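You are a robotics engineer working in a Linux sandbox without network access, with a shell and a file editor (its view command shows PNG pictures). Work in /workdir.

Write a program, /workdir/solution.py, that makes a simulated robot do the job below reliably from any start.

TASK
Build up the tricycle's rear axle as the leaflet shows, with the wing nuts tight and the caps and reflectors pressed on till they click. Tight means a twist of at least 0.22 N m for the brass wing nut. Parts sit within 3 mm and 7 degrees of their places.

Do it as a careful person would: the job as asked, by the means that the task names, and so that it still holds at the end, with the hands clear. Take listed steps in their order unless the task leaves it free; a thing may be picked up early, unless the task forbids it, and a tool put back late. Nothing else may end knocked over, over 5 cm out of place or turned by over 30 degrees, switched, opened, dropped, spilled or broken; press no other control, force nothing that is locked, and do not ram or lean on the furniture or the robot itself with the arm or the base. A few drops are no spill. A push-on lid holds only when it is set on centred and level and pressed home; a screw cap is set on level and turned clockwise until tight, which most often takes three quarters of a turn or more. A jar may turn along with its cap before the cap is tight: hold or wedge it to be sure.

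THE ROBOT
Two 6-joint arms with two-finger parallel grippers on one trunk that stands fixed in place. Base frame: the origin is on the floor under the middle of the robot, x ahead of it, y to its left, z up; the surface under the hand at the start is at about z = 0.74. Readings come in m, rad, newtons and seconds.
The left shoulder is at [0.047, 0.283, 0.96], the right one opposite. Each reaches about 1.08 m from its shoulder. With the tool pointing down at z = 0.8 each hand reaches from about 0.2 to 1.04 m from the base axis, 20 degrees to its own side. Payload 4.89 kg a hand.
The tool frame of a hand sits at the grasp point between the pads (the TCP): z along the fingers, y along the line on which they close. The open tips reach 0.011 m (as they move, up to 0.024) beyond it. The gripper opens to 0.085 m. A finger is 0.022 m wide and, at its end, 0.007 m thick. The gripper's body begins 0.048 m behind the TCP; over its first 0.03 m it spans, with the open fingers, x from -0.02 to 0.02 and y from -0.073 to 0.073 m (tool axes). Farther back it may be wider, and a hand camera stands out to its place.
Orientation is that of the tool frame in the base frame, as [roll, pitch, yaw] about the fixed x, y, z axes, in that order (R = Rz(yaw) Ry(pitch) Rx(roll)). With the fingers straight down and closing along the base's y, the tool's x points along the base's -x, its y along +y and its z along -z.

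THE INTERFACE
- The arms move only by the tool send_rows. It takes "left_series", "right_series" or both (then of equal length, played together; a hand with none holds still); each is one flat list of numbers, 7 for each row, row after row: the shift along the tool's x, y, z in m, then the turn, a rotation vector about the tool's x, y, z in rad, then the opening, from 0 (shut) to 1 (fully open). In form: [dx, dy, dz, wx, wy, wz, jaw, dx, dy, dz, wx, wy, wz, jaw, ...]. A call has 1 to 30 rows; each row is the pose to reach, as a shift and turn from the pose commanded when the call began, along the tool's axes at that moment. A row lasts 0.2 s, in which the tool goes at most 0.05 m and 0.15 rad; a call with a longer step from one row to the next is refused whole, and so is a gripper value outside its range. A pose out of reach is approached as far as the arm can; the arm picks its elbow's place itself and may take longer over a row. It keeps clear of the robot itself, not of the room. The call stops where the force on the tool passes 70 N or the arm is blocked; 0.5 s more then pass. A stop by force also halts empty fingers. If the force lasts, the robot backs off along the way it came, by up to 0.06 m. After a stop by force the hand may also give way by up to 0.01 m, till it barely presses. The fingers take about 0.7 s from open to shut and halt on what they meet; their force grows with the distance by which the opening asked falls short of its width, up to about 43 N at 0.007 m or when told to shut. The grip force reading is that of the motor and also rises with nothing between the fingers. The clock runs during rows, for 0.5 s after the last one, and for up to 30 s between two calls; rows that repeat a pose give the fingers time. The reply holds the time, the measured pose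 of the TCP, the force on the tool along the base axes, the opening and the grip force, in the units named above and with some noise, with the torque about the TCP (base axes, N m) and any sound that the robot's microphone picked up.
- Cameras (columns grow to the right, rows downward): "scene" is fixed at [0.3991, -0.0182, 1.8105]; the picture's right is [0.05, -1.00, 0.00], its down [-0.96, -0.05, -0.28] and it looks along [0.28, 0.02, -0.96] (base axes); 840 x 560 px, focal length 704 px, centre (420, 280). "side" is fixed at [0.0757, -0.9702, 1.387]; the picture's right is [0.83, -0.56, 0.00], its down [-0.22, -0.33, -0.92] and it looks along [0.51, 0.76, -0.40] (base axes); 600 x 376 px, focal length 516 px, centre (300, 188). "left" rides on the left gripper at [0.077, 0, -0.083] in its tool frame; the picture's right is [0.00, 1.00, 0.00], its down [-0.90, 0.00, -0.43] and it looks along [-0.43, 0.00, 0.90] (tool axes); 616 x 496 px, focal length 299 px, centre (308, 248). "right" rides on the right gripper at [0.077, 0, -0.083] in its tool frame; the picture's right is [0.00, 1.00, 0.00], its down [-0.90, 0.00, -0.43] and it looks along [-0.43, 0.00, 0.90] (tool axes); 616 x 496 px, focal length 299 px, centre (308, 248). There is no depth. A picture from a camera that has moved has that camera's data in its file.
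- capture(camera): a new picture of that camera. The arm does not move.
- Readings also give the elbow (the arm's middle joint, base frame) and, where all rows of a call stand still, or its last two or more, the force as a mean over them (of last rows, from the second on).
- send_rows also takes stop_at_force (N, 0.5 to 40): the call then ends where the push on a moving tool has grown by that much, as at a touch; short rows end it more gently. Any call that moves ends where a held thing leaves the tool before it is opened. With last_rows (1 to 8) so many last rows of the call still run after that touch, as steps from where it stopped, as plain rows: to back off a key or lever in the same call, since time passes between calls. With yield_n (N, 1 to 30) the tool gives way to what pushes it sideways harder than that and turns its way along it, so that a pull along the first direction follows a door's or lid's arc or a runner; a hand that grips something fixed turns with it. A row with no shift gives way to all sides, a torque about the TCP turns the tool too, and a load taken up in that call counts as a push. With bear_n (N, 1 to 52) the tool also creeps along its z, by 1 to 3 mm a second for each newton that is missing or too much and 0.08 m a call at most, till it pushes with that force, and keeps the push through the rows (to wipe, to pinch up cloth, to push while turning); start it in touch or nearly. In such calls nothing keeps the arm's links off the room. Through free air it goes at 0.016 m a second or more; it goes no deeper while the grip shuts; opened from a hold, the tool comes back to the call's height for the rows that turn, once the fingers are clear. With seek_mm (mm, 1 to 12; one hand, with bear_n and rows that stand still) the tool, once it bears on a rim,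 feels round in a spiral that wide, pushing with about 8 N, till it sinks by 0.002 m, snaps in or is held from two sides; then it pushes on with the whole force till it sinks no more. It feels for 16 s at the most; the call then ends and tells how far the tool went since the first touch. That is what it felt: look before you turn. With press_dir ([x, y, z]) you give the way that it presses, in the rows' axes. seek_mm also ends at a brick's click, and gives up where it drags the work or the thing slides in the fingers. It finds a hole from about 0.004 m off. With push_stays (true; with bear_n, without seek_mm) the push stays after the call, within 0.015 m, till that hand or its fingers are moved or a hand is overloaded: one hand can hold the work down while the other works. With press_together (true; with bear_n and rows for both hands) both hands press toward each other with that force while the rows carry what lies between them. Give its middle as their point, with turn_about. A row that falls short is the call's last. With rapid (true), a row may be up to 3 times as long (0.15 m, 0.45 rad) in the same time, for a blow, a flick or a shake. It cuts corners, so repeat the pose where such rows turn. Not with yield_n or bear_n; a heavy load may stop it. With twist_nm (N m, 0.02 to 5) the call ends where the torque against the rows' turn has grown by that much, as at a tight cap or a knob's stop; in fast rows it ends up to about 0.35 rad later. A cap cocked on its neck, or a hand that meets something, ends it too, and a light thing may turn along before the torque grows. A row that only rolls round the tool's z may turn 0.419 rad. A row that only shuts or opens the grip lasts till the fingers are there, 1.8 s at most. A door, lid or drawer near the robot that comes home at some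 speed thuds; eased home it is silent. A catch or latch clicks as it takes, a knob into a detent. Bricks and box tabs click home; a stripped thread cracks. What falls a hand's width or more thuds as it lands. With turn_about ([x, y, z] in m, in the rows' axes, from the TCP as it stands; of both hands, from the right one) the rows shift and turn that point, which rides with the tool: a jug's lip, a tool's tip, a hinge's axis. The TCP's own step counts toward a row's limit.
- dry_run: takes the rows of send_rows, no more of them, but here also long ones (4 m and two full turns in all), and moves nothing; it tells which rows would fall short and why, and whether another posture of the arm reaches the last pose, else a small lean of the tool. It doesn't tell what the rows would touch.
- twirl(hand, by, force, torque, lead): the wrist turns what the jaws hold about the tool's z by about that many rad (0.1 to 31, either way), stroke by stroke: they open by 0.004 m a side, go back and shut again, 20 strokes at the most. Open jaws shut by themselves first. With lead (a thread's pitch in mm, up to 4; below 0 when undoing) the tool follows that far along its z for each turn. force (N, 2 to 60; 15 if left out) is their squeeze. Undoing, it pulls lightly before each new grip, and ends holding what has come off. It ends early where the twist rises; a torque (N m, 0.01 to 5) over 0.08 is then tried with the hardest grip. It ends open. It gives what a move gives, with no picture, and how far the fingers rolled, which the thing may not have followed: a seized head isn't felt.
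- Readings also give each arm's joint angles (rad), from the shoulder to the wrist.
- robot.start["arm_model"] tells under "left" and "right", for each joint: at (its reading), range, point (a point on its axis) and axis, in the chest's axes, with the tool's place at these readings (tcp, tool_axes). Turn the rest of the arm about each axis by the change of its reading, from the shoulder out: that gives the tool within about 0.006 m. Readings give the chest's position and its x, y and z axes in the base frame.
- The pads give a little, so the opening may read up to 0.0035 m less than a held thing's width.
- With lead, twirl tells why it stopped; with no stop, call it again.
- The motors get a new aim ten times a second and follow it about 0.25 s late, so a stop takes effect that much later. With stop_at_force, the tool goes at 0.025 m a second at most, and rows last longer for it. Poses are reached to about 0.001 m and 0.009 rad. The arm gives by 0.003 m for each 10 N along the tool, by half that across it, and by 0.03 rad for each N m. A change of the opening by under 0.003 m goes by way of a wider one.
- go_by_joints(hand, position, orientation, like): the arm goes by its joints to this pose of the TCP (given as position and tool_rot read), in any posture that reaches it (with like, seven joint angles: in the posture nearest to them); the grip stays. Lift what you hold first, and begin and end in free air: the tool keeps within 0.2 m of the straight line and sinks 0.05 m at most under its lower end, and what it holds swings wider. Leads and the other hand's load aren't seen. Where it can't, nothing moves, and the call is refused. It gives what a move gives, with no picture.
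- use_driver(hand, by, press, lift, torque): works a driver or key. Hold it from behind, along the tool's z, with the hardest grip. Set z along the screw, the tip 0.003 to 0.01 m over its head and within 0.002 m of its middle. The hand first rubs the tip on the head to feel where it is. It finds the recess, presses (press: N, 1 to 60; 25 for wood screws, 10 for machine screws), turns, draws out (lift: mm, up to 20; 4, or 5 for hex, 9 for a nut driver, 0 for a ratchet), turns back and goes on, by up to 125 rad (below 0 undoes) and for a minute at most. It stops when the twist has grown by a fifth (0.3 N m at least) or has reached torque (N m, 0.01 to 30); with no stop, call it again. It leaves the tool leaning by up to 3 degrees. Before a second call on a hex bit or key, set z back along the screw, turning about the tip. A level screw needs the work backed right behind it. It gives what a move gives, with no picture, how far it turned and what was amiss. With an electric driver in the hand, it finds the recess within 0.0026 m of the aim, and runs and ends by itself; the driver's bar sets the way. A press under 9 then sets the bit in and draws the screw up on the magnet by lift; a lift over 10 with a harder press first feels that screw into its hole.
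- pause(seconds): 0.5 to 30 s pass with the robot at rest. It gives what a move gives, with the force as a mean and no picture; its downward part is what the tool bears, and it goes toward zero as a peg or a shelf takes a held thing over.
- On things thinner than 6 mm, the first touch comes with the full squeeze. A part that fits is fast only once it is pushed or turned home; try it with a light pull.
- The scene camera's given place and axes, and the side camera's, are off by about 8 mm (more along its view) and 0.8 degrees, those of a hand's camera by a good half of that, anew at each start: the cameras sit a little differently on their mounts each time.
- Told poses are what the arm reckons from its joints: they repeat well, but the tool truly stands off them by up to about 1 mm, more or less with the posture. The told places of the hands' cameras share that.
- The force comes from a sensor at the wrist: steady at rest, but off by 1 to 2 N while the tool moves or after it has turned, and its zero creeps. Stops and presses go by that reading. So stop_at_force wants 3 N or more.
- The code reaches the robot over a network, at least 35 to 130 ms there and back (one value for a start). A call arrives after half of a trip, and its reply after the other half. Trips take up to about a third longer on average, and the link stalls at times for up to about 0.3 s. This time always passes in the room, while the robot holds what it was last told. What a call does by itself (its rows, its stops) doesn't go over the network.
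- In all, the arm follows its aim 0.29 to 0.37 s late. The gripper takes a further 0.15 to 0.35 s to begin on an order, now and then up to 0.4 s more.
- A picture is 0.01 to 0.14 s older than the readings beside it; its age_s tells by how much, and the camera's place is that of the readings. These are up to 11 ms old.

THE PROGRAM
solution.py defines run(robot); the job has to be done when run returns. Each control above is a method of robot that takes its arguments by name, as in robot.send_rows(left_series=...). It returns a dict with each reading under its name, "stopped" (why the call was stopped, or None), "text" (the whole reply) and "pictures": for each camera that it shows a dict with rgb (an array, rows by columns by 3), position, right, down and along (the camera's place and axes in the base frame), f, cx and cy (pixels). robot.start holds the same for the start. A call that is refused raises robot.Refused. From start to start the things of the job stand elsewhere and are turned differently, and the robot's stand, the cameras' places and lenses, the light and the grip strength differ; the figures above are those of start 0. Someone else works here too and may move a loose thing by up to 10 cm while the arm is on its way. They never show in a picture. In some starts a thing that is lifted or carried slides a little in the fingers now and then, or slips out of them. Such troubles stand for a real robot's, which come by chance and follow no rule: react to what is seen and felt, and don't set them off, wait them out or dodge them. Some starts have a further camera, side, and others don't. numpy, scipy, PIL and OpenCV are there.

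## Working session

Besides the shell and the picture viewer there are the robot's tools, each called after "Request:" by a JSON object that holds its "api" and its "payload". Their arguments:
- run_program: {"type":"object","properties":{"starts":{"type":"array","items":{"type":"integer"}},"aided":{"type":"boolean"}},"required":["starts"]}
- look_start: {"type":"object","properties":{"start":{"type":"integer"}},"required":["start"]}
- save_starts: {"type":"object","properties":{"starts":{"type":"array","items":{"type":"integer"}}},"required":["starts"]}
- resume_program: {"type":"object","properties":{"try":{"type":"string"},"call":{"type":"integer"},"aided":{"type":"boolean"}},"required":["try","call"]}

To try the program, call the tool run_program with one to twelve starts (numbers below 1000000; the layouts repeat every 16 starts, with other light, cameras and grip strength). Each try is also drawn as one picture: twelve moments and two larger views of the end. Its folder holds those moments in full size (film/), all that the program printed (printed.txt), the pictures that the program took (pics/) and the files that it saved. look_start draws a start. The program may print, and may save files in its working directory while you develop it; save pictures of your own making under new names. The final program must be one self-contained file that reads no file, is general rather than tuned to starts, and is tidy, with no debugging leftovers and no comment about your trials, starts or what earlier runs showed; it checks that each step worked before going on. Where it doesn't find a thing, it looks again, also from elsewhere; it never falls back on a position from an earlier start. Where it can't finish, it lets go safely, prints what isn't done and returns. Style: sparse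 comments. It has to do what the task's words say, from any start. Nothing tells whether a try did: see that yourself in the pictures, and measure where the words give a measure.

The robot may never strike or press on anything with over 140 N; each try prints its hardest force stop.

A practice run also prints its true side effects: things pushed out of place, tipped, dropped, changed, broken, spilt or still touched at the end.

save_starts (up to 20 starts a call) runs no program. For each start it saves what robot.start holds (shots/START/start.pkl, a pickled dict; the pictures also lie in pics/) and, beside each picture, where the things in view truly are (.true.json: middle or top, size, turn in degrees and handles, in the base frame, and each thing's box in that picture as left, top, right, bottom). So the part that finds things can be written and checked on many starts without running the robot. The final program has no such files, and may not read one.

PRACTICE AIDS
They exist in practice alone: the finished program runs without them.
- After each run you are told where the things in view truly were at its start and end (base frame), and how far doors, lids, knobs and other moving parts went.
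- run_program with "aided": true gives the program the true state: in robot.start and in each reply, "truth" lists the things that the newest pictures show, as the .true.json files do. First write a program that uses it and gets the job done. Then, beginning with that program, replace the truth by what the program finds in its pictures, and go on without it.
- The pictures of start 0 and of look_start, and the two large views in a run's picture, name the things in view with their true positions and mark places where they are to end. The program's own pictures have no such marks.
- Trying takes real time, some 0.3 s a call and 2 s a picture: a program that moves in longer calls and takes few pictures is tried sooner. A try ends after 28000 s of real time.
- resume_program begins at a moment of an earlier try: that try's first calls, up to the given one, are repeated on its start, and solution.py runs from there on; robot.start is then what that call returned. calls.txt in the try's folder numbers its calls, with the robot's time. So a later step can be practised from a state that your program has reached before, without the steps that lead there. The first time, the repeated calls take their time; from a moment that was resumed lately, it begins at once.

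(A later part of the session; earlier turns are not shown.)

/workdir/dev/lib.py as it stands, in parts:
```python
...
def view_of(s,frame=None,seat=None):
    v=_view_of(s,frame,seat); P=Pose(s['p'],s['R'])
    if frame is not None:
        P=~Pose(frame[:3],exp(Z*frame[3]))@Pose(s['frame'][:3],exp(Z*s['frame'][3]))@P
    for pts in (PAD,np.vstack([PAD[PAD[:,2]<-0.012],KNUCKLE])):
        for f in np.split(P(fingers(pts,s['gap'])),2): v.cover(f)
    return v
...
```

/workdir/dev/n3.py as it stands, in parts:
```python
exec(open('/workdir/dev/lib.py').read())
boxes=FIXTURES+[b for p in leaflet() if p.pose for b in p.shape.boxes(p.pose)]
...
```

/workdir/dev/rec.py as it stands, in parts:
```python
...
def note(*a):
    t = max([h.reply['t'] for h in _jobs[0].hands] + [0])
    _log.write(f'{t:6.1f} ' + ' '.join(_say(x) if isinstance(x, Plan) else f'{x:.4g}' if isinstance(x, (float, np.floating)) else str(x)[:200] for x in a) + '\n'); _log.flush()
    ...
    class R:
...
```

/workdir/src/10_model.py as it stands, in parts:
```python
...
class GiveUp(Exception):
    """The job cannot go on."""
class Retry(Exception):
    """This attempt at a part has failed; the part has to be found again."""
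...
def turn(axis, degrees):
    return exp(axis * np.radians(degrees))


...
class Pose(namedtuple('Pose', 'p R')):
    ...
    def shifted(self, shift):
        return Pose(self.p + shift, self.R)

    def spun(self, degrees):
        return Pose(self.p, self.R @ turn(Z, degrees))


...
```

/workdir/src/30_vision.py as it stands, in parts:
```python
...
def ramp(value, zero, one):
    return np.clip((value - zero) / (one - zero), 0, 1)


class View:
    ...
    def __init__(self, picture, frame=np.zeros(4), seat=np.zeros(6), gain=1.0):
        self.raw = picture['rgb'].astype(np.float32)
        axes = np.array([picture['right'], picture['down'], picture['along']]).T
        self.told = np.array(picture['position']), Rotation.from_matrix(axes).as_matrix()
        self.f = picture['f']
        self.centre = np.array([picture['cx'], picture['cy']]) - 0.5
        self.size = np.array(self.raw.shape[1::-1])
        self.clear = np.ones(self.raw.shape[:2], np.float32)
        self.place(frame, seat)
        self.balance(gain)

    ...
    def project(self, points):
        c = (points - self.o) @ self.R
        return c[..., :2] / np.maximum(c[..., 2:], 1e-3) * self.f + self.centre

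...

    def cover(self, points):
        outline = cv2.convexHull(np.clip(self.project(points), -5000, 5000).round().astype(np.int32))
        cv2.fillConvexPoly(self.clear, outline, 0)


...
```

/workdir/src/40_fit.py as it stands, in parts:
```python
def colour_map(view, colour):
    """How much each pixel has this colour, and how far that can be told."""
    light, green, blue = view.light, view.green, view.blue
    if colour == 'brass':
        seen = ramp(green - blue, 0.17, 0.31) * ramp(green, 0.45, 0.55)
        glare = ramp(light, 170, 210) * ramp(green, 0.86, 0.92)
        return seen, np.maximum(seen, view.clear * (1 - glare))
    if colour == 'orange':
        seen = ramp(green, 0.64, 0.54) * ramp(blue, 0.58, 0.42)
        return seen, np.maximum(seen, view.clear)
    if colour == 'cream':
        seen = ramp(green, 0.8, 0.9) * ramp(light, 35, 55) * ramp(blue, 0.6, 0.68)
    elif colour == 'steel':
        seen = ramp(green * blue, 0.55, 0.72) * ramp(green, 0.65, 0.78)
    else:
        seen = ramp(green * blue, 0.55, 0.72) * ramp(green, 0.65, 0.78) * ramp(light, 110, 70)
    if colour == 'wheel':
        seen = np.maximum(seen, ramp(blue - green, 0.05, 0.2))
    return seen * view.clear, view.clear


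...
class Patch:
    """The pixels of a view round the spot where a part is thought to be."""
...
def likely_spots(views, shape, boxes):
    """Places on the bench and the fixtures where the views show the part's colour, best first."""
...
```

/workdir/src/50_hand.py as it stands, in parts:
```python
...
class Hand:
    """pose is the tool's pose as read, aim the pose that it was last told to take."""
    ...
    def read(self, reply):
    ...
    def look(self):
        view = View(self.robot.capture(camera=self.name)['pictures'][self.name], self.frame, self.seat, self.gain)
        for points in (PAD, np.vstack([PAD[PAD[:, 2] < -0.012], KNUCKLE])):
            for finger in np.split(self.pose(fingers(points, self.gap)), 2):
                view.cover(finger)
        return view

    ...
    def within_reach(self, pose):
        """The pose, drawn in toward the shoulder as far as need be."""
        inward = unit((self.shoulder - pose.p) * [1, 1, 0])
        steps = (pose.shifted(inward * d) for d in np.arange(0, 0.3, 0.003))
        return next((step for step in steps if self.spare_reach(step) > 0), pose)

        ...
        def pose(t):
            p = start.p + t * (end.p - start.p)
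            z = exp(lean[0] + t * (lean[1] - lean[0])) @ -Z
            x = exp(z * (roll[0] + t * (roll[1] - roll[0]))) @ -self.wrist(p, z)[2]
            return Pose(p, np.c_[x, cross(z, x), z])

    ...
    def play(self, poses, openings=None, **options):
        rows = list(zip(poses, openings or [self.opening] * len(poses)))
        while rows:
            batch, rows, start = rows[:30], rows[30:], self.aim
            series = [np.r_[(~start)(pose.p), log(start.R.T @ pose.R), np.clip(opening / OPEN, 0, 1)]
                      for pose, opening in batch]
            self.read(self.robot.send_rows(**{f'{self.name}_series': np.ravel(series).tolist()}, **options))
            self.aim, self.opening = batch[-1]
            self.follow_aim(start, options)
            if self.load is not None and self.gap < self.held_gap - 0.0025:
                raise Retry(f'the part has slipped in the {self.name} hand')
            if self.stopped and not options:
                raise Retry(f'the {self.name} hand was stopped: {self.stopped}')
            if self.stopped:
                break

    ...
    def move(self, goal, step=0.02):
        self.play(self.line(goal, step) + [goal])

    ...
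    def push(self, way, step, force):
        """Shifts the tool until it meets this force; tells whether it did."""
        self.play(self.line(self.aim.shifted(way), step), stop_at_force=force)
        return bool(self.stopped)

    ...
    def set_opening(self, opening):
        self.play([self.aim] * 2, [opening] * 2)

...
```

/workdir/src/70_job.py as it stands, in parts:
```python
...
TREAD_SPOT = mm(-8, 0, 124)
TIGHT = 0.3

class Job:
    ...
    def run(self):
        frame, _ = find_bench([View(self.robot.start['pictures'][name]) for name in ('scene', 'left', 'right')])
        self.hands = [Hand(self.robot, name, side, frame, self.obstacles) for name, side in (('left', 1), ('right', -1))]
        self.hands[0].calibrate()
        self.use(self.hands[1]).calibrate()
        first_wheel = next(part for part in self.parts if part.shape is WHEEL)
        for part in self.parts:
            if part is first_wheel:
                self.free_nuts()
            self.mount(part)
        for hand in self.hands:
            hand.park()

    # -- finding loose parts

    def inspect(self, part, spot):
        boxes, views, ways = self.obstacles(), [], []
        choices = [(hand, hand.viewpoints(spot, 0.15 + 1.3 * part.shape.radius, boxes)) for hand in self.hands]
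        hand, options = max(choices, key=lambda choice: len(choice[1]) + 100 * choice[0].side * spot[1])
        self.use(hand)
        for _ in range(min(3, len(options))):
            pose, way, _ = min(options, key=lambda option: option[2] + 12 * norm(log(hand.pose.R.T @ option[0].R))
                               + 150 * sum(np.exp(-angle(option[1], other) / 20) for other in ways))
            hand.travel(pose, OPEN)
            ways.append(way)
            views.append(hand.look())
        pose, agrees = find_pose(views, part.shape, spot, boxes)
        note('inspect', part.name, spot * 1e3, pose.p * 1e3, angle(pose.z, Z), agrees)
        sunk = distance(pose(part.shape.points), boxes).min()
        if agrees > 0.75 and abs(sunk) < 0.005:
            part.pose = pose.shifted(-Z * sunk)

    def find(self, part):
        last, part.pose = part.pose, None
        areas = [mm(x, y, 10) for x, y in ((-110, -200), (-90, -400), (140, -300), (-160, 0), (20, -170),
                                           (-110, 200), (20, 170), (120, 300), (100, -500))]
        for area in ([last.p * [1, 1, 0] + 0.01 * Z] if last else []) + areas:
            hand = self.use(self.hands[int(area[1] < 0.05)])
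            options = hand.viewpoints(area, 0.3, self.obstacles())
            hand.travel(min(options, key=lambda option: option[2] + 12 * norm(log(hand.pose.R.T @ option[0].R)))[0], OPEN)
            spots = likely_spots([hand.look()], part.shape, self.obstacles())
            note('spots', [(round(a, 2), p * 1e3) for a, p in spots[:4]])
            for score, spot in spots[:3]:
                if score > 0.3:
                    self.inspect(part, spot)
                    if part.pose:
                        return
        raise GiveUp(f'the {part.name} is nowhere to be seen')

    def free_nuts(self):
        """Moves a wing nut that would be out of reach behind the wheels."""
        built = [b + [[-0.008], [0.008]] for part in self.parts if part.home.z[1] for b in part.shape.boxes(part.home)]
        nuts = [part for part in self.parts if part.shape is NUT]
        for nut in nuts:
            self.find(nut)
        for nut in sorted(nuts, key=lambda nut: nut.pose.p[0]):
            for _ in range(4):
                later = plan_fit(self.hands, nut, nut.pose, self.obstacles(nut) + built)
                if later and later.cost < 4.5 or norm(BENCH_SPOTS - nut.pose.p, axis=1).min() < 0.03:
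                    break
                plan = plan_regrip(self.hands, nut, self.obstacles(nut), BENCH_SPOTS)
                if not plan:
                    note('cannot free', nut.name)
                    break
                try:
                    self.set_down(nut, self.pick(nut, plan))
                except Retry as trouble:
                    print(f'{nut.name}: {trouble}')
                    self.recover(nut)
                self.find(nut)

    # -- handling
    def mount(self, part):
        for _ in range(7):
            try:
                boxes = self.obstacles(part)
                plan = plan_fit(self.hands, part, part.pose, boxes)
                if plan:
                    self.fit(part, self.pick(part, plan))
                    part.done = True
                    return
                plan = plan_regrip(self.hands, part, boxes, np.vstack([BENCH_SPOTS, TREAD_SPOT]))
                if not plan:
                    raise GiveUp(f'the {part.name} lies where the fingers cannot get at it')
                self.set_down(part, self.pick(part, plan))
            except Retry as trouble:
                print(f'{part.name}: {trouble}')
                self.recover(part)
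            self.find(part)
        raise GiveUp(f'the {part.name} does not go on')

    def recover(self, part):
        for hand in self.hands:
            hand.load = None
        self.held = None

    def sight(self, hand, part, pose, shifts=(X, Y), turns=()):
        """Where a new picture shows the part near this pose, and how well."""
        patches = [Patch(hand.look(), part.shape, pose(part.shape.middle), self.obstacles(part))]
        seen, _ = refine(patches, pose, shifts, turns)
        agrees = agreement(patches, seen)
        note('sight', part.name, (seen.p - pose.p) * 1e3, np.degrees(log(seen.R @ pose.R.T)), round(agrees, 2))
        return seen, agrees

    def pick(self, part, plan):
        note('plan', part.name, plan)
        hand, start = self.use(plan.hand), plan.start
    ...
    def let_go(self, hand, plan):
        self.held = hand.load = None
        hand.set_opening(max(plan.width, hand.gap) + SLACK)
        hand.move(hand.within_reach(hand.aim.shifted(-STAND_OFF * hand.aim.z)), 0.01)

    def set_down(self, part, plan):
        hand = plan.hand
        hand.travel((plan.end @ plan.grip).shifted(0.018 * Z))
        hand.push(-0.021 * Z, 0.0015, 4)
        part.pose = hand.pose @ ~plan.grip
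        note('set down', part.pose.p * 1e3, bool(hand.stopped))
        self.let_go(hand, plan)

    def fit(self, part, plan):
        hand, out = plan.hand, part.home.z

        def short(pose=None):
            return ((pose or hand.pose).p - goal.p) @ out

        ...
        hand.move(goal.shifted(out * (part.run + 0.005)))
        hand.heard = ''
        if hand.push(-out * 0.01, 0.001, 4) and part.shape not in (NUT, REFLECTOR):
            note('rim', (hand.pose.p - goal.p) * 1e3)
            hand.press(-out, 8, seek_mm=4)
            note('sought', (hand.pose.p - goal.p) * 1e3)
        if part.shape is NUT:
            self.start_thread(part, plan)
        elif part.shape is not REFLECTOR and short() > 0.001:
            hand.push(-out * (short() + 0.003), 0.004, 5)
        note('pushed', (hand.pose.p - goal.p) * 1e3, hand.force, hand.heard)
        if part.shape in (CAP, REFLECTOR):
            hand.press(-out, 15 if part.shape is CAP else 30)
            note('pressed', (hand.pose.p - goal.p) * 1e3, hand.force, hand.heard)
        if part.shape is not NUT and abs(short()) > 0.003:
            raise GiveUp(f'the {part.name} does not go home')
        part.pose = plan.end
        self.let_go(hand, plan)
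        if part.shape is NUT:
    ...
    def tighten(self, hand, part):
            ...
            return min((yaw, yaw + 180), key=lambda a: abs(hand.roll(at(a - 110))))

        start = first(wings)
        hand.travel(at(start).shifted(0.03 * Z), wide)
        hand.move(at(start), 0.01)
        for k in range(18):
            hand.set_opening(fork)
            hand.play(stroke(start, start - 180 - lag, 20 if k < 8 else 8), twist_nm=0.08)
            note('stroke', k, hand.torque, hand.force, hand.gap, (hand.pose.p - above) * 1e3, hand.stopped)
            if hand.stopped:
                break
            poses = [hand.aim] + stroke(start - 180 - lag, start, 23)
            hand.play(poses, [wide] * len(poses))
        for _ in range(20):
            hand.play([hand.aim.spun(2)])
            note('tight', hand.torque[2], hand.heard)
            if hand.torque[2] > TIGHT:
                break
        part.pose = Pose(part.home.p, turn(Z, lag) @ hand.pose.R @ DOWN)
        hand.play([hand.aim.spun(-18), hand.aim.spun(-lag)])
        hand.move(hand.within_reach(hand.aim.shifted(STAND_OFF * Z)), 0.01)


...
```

View /workdir/v/a.png

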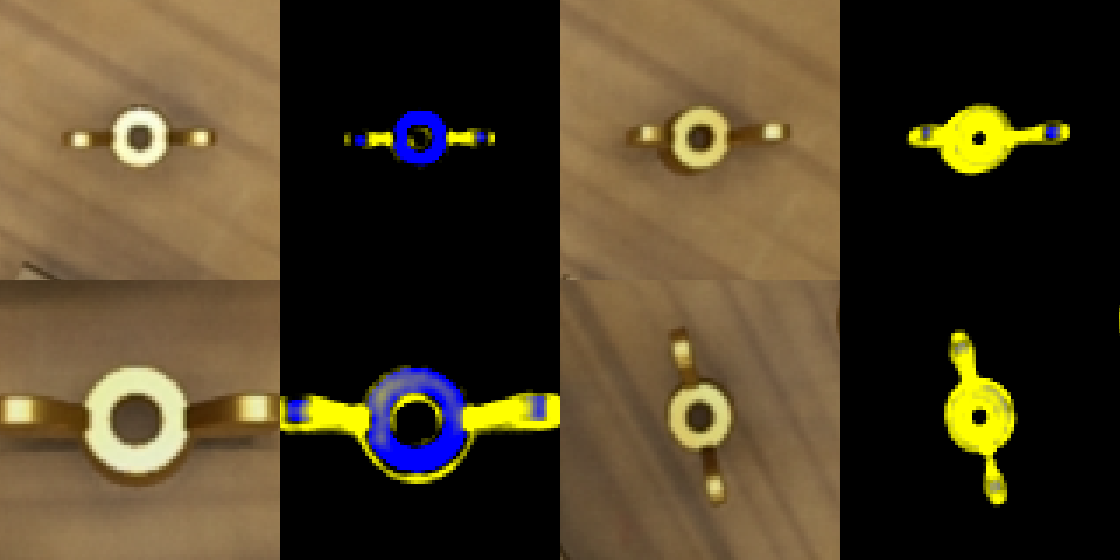

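```bash
cd /workdir && python3 - <<'E'
import re
def sub(f,a,b,n=1):
    s=open(f).read(); assert s.count(a)>=1,(f,a); open(f,'w').write(s.replace(a,b) if n==0 else s.replace(a,b,n))
f='src/30_vision.py'
sub(f,"""        self.clear = np.ones(self.raw.shape[:2], np.float32)
""","""        self.clear, self.unclaimed = np.ones((2, *self.raw.shape[:2]), np.float32)
""")
sub(f,"""    def cover(self, points):
        outline = cv2.convexHull(np.clip(self.project(points), -5000, 5000).round().astype(np.int32))
        cv2.fillConvexPoly(self.clear, outline, 0)
""","""    def cover(self, mask, points, margin=0.0):
        depths = (points - self.o) @ self.R[:, 2]
        if depths.min() > 0.01:
            outline = cv2.convexHull(self.project(points).round().astype(np.int32))
            cv2.fillConvexPoly(mask, outline, 0)
            cv2.polylines(mask, [outline], True, 0, int(2 * margin * self.f / depths.mean()) + 1)
""")
sub('src/50_hand.py',"view.cover(finger)","view.cover(view.clear, finger)")
sub('dev/lib.py',"v.cover(f)","v.cover(v.clear,f)")
f='src/40_fit.py'
sub(f,"""        glare = ramp(light, 170, 210) * ramp(green, 0.86, 0.92)
        return seen, np.maximum(seen, view.clear * (1 - glare))
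    if colour == 'orange':
        seen = ramp(green, 0.64, 0.54) * ramp(blue, 0.58, 0.42)
        return seen, np.maximum(seen, view.clear)
""","""        glare = ramp(light, 170, 210) * ramp(green, 0.86, 0.92)
        seen = np.maximum(seen, glare * ramp(blue, 0.88, 0.83))
        return seen * view.unclaimed, np.maximum(seen, view.clear * (1 - glare)) * view.unclaimed
    if colour == 'orange':
        seen = ramp(green, 0.64, 0.54) * ramp(blue, 0.58, 0.42)
        return seen * view.unclaimed, np.maximum(seen, view.clear) * view.unclaimed
""")
sub(f,"    return seen * view.clear, view.clear\n","    sure = view.clear * view.unclaimed\n    return seen * sure, sure\n")
f='src/70_job.py'
sub(f,"TIGHT = 0.3","TIGHT = 0.42")
sub(f,"""    def inspect(self, part, spot):
""","""    def look(self, hand, part):
        \"\"\"A view in which the known parts of a like colour count for nothing.\"\"\"
        view = hand.look()
        for other in self.parts:
            if other is not part and other.pose and {other.shape.colour, part.shape.colour} <= {'brass', 'orange'}:
                for piece in other.shape.pieces:
                    view.cover(view.unclaimed, other.pose(piece), 0.002)
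        return view

    def inspect(self, part, spot):
""")
sub(f,"views.append(hand.look())","views.append(self.look(hand, part))")
sub(f,"likely_spots([hand.look()]","likely_spots([self.look(hand, part)]")
sub(f,"Patch(hand.look(), part.shape","Patch(self.look(hand, part), part.shape")
sub(f,"[(round(a, 2), p * 1e3) for a, p in spots[:4]]","*[f'{a:.2f} {p * 1e3}' for a, p in spots[:4]]")
sub(f,"""                    self.recover(nut)
                self.find(nut)
""","""                    self.recover(nut)
                    self.find(nut)
""")
sub(f,"""                self.recover(part)
            self.find(part)
""","""                self.recover(part)
                self.find(part)
""")
sub(f,"""        for hand in self.hands:
            hand.load = None
        self.held = None
""","""        self.held = None
        for hand in self.hands:
            if hand.load is not None:
                hand.load = None
                note('recover', hand.gap, hand.stopped, hand.heard)
                hand.look()
                if hand.gap > 0.002:
                    raise GiveUp('still holding')
                hand.set_opening(0.03)
                hand.move(hand.within_reach(hand.aim.shifted(LIFT * Z)))
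                hand.look()
""")
sub(f,"""        note('set down', part.pose.p * 1e3, bool(hand.stopped))
        self.let_go(hand, plan)
""","""        note('set down', part.pose.p * 1e3, bool(hand.stopped))
        part.pose = Pose(np.r_[part.pose.p[:2], plan.end.p[2]], plan.end.R)
        self.let_go(hand, plan)
        seen, agrees = self.sight(hand, part, part.pose, turns=Z)
        if agrees < 0.75:
            raise Retry('it has not stayed as it was set down')
        part.pose = seen
""")
sub(f,"""        elif part.shape is not REFLECTOR and short() > 0.001:
            hand.push(-out * (short() + 0.003), 0.004, 5)
""","""        elif part.shape is not REFLECTOR:
            for force in (5, 7, 7):
                if short() > 0.0015:
                    hand.push(-out * (short() + 0.003), 0.004, force)
                    note('slid', short() * 1e3, hand.force, hand.stopped)
""")
sub(f,"""        for _ in range(20):
            hand.play([hand.aim.spun(2)])
            note('tight', hand.torque[2], hand.heard)
            if hand.torque[2] > TIGHT:
                break
        part.pose = Pose(part.home.p, turn(Z, lag) @ hand.pose.R @ DOWN)
        hand.play([hand.aim.spun(-18), hand.aim.spun(-lag)])
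""","""        twists = [0]
        while min(twists[-2:]) < TIGHT and len(twists) < 25:
            hand.play([hand.aim.spun(4 if twists[-1] < TIGHT else 1)])
            twists.append(hand.torque[2])
        note('tight', np.array(twists) * 100, hand.heard)
        part.pose = Pose(part.home.p, turn(Z, lag) @ hand.pose.R @ DOWN)
        hand.set_opening(wide)
        note('opened', hand.torque * 100)
""")
sub(f,"""            note('stroke', k, hand.torque, hand.force, hand.gap, (hand.pose.p - above) * 1e3, hand.stopped)
            if hand.stopped:
""","""            if hand.stopped:
                note('stroke', k, hand.torque * 100, hand.force, hand.gap, (hand.pose.p - above) * 1e3, hand.stopped)
""")
f='src/50_hand.py'
sub(f,"""            if self.stopped and not options:
""","""            if self.stopped and not options and (self.load is not None or 'left the tool' not in self.stopped):
""")
E
cat >> dev/rec.py <<'E'
_play = Hand.play
def _traced_play(self, *a, **k):
    try:
        return _play(self, *a, **k)
    finally:
        _trace.write(f"{self.reply['t']:6.1f} {self.name} {sys._getframe(1).f_code.co_name}<{sys._getframe(2).f_code.co_name} {self.pose.p*1e3} F{self.force} T{self.torque*100} gap {self.gap*1e3:.1f} {' '.join(l for l in self.reply['text'].split(chr(10)) if l.startswith('heard'))} {self.stopped or ''}\n"); _trace.flush()
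_trace = open('trace.txt', 'w')
Hand.play = _traced_play
E
cat src/*.py dev/rec.py > solution.py; python3 dev/n3.py 2>&1 | tail -40
```

```text
    1.9s agr 0.89 mid [-203.98  -13.48   10.79] low -0.4 tilt 0 yaw 51
19 0.4s (-81, -145) (-130, -150) 0.64[ -36 -152   12] 0.51[ -84 -152   12]
    1.4s agr 0.87 mid [ -81.7  -144.49   11.33] low 0.1 tilt 0 yaw 74 [ -81. -145.   11.] 0 74
    1.9s agr 0.70 mid [ -76.02 -144.39    5.55] low -5.8 tilt 81 yaw 107
18 0.6s (178, -261) (-15, -420) 0.60[ 164 -264   12] 0.59[  -4 -420   12]
    1.1s agr 0.87 mid [ 191.78 -261.07   -4.76] low -16.0 tilt 0 yaw 30 [ 178. -261.   11.] 0 31
    1.7s agr 0.89 mid [   0.62 -426.75   10.81] low -0.4 tilt 0 yaw 59
20 0.5s (-214, -304) (-59, -130) 0.76[-208 -304   12] 0.61[ -60 -140   12] 0.12[-72 276  12]
    1.9s agr 0.92 mid [-214.05 -302.99    6.96] low -0.5 tilt 120 yaw 104 [-214. -304.    7.] 120 103
    1.8s agr 0.90 mid [ -57.9  -127.95   10.58] low -0.6 tilt 0 yaw 87
22 0.4s (-97, -214) (-40, -267) 0.74[ -96 -220   12] 0.69[ -36 -268   12]
    1.8s agr 0.92 mid [ -96.7  -213.26    5.98] low -1.6 tilt 120 yaw 176 [ -97. -214.    7.] 120 175
    2.1s agr 0.92 mid [ -31.68 -265.85   10.78] low -0.4 tilt 0 yaw 20
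23 0.5s (-178, -434) (175, -259) 0.69[ 164 -256   12] 0.65[-176 -428   12] 0.14[ 76 -52  12]
    1.8s agr 0.90 mid [-177.42 -434.35   10.68] low -0.5 tilt 0 yaw 45 [-178. -434.   11.] 0 46
    1.4s agr 0.87 mid [ 175.21 -259.43   11.51] low 0.3 tilt 0 yaw 133
24 0.5s (-70, -428) (-12, -180) 0.69[ -76 -420   12] 0.66[ -24 -184   12]
    2.0s agr 0.90 mid [ -69.75 -426.75    6.95] low -1.9 tilt 90 yaw 28 [ -70. -428.    8.] 90 27
    1.8s agr 0.39 mid [ -20.89 -181.03   37.54] low 24.8 tilt 62 yaw 103
25 0.7s (-151, -231) (-185, -427) 0.76[-152 -228   12] 0.68[-184 -424   12] 0.14[-72 216  12]
    1.7s agr 0.89 mid [-151.09 -230.76    9.37] low -0.8 tilt 81 yaw 178 [-151. -231.   10.] 83 177
    2.0s agr 0.89 mid [-179.62 -428.54   10.76] low -0.4 tilt 0 yaw 1
26 0.7s (154, -280) (-215, -380) 0.74[-212 -380   12] 0.56[ 140 -280   12]
    1.3s agr 0.88 mid [ 153.95 -280.31   10.68] low -0.5 tilt 0 yaw 179 [ 154. -280.   11.] 0 179
    1.9s agr 0.91 mid [-213.58 -376.28    7.06] low -0.2 tilt 116 yaw 76
27 0.7s (18, -425) (-197, -451) 0.73[-192 -452   12] 0.47[  12 -420   12]
    2.1s agr 0.85 mid [  18.1  -424.46   10.76] low -0.4 tilt 0 yaw 119 [  18. -425.   11.] 0 120
    1.8s agr 0.87 mid [-193.98 -456.88   10.78] low -0.4 tilt 0 yaw 39
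28 0.7s (-111, -442) (26, -430) 0.68[-116 -436   12] 0.45[  32 -448   12]
    2.1s agr 0.90 mid [-111.18 -441.64    6.45] low -1.1 tilt 121 yaw 4 [-111. -442.    7.] 120 3
    2.0s agr 0.90 mid [  39.83 -451.78   10.94] low -0.3 tilt 0 yaw 11
29 0.9s (-48, -126) (-76, -185) 0.69[  -4 -156   12] 0.58[ -52 -132   12] 0.19[108 160 128] 0.19[80 12 12] 0.18[ 240 -584   12]
    1.6s agr 0.84 mid [ -48.53 -125.35   10.88] low -0.3 tilt 0 yaw 80 [ -48. -126.   11.] 0 81
    2.5s agr 0.89 mid [ -48.39 -124.77   10.75] low -0.5 tilt 0 yaw 82
30 0.8s (-63, -198) (-94, -146) 0.70[ -72 -196   12] 0.61[-100 -148   12] 0.16[ 72 -48  12] 0.15[-88 356  12]
    1.8s agr 0.90 mid [ -62.85 -196.7    10.28] low -0.9 tilt 0 yaw 173 [ -63. -198.   11.] 0 173
    1.8s agr 0.93 mid [ -97.7  -143.38   10.57] low -0.6 tilt 0 yaw 79
31 0.6s (-143, -327) (-41, -220) 0.57[ -48 -220   12] 0.55[-140 -324   12]
    2.0s agr 0.87 mid [-142.07 -326.42   19.41] low 8.2 tilt 0 yaw 86 [-143. -327.   20.] 0 85
    2.4s agr 0.85 mid [ -40.76 -215.54   10.82] low -0.4 tilt 0 yaw 32
```

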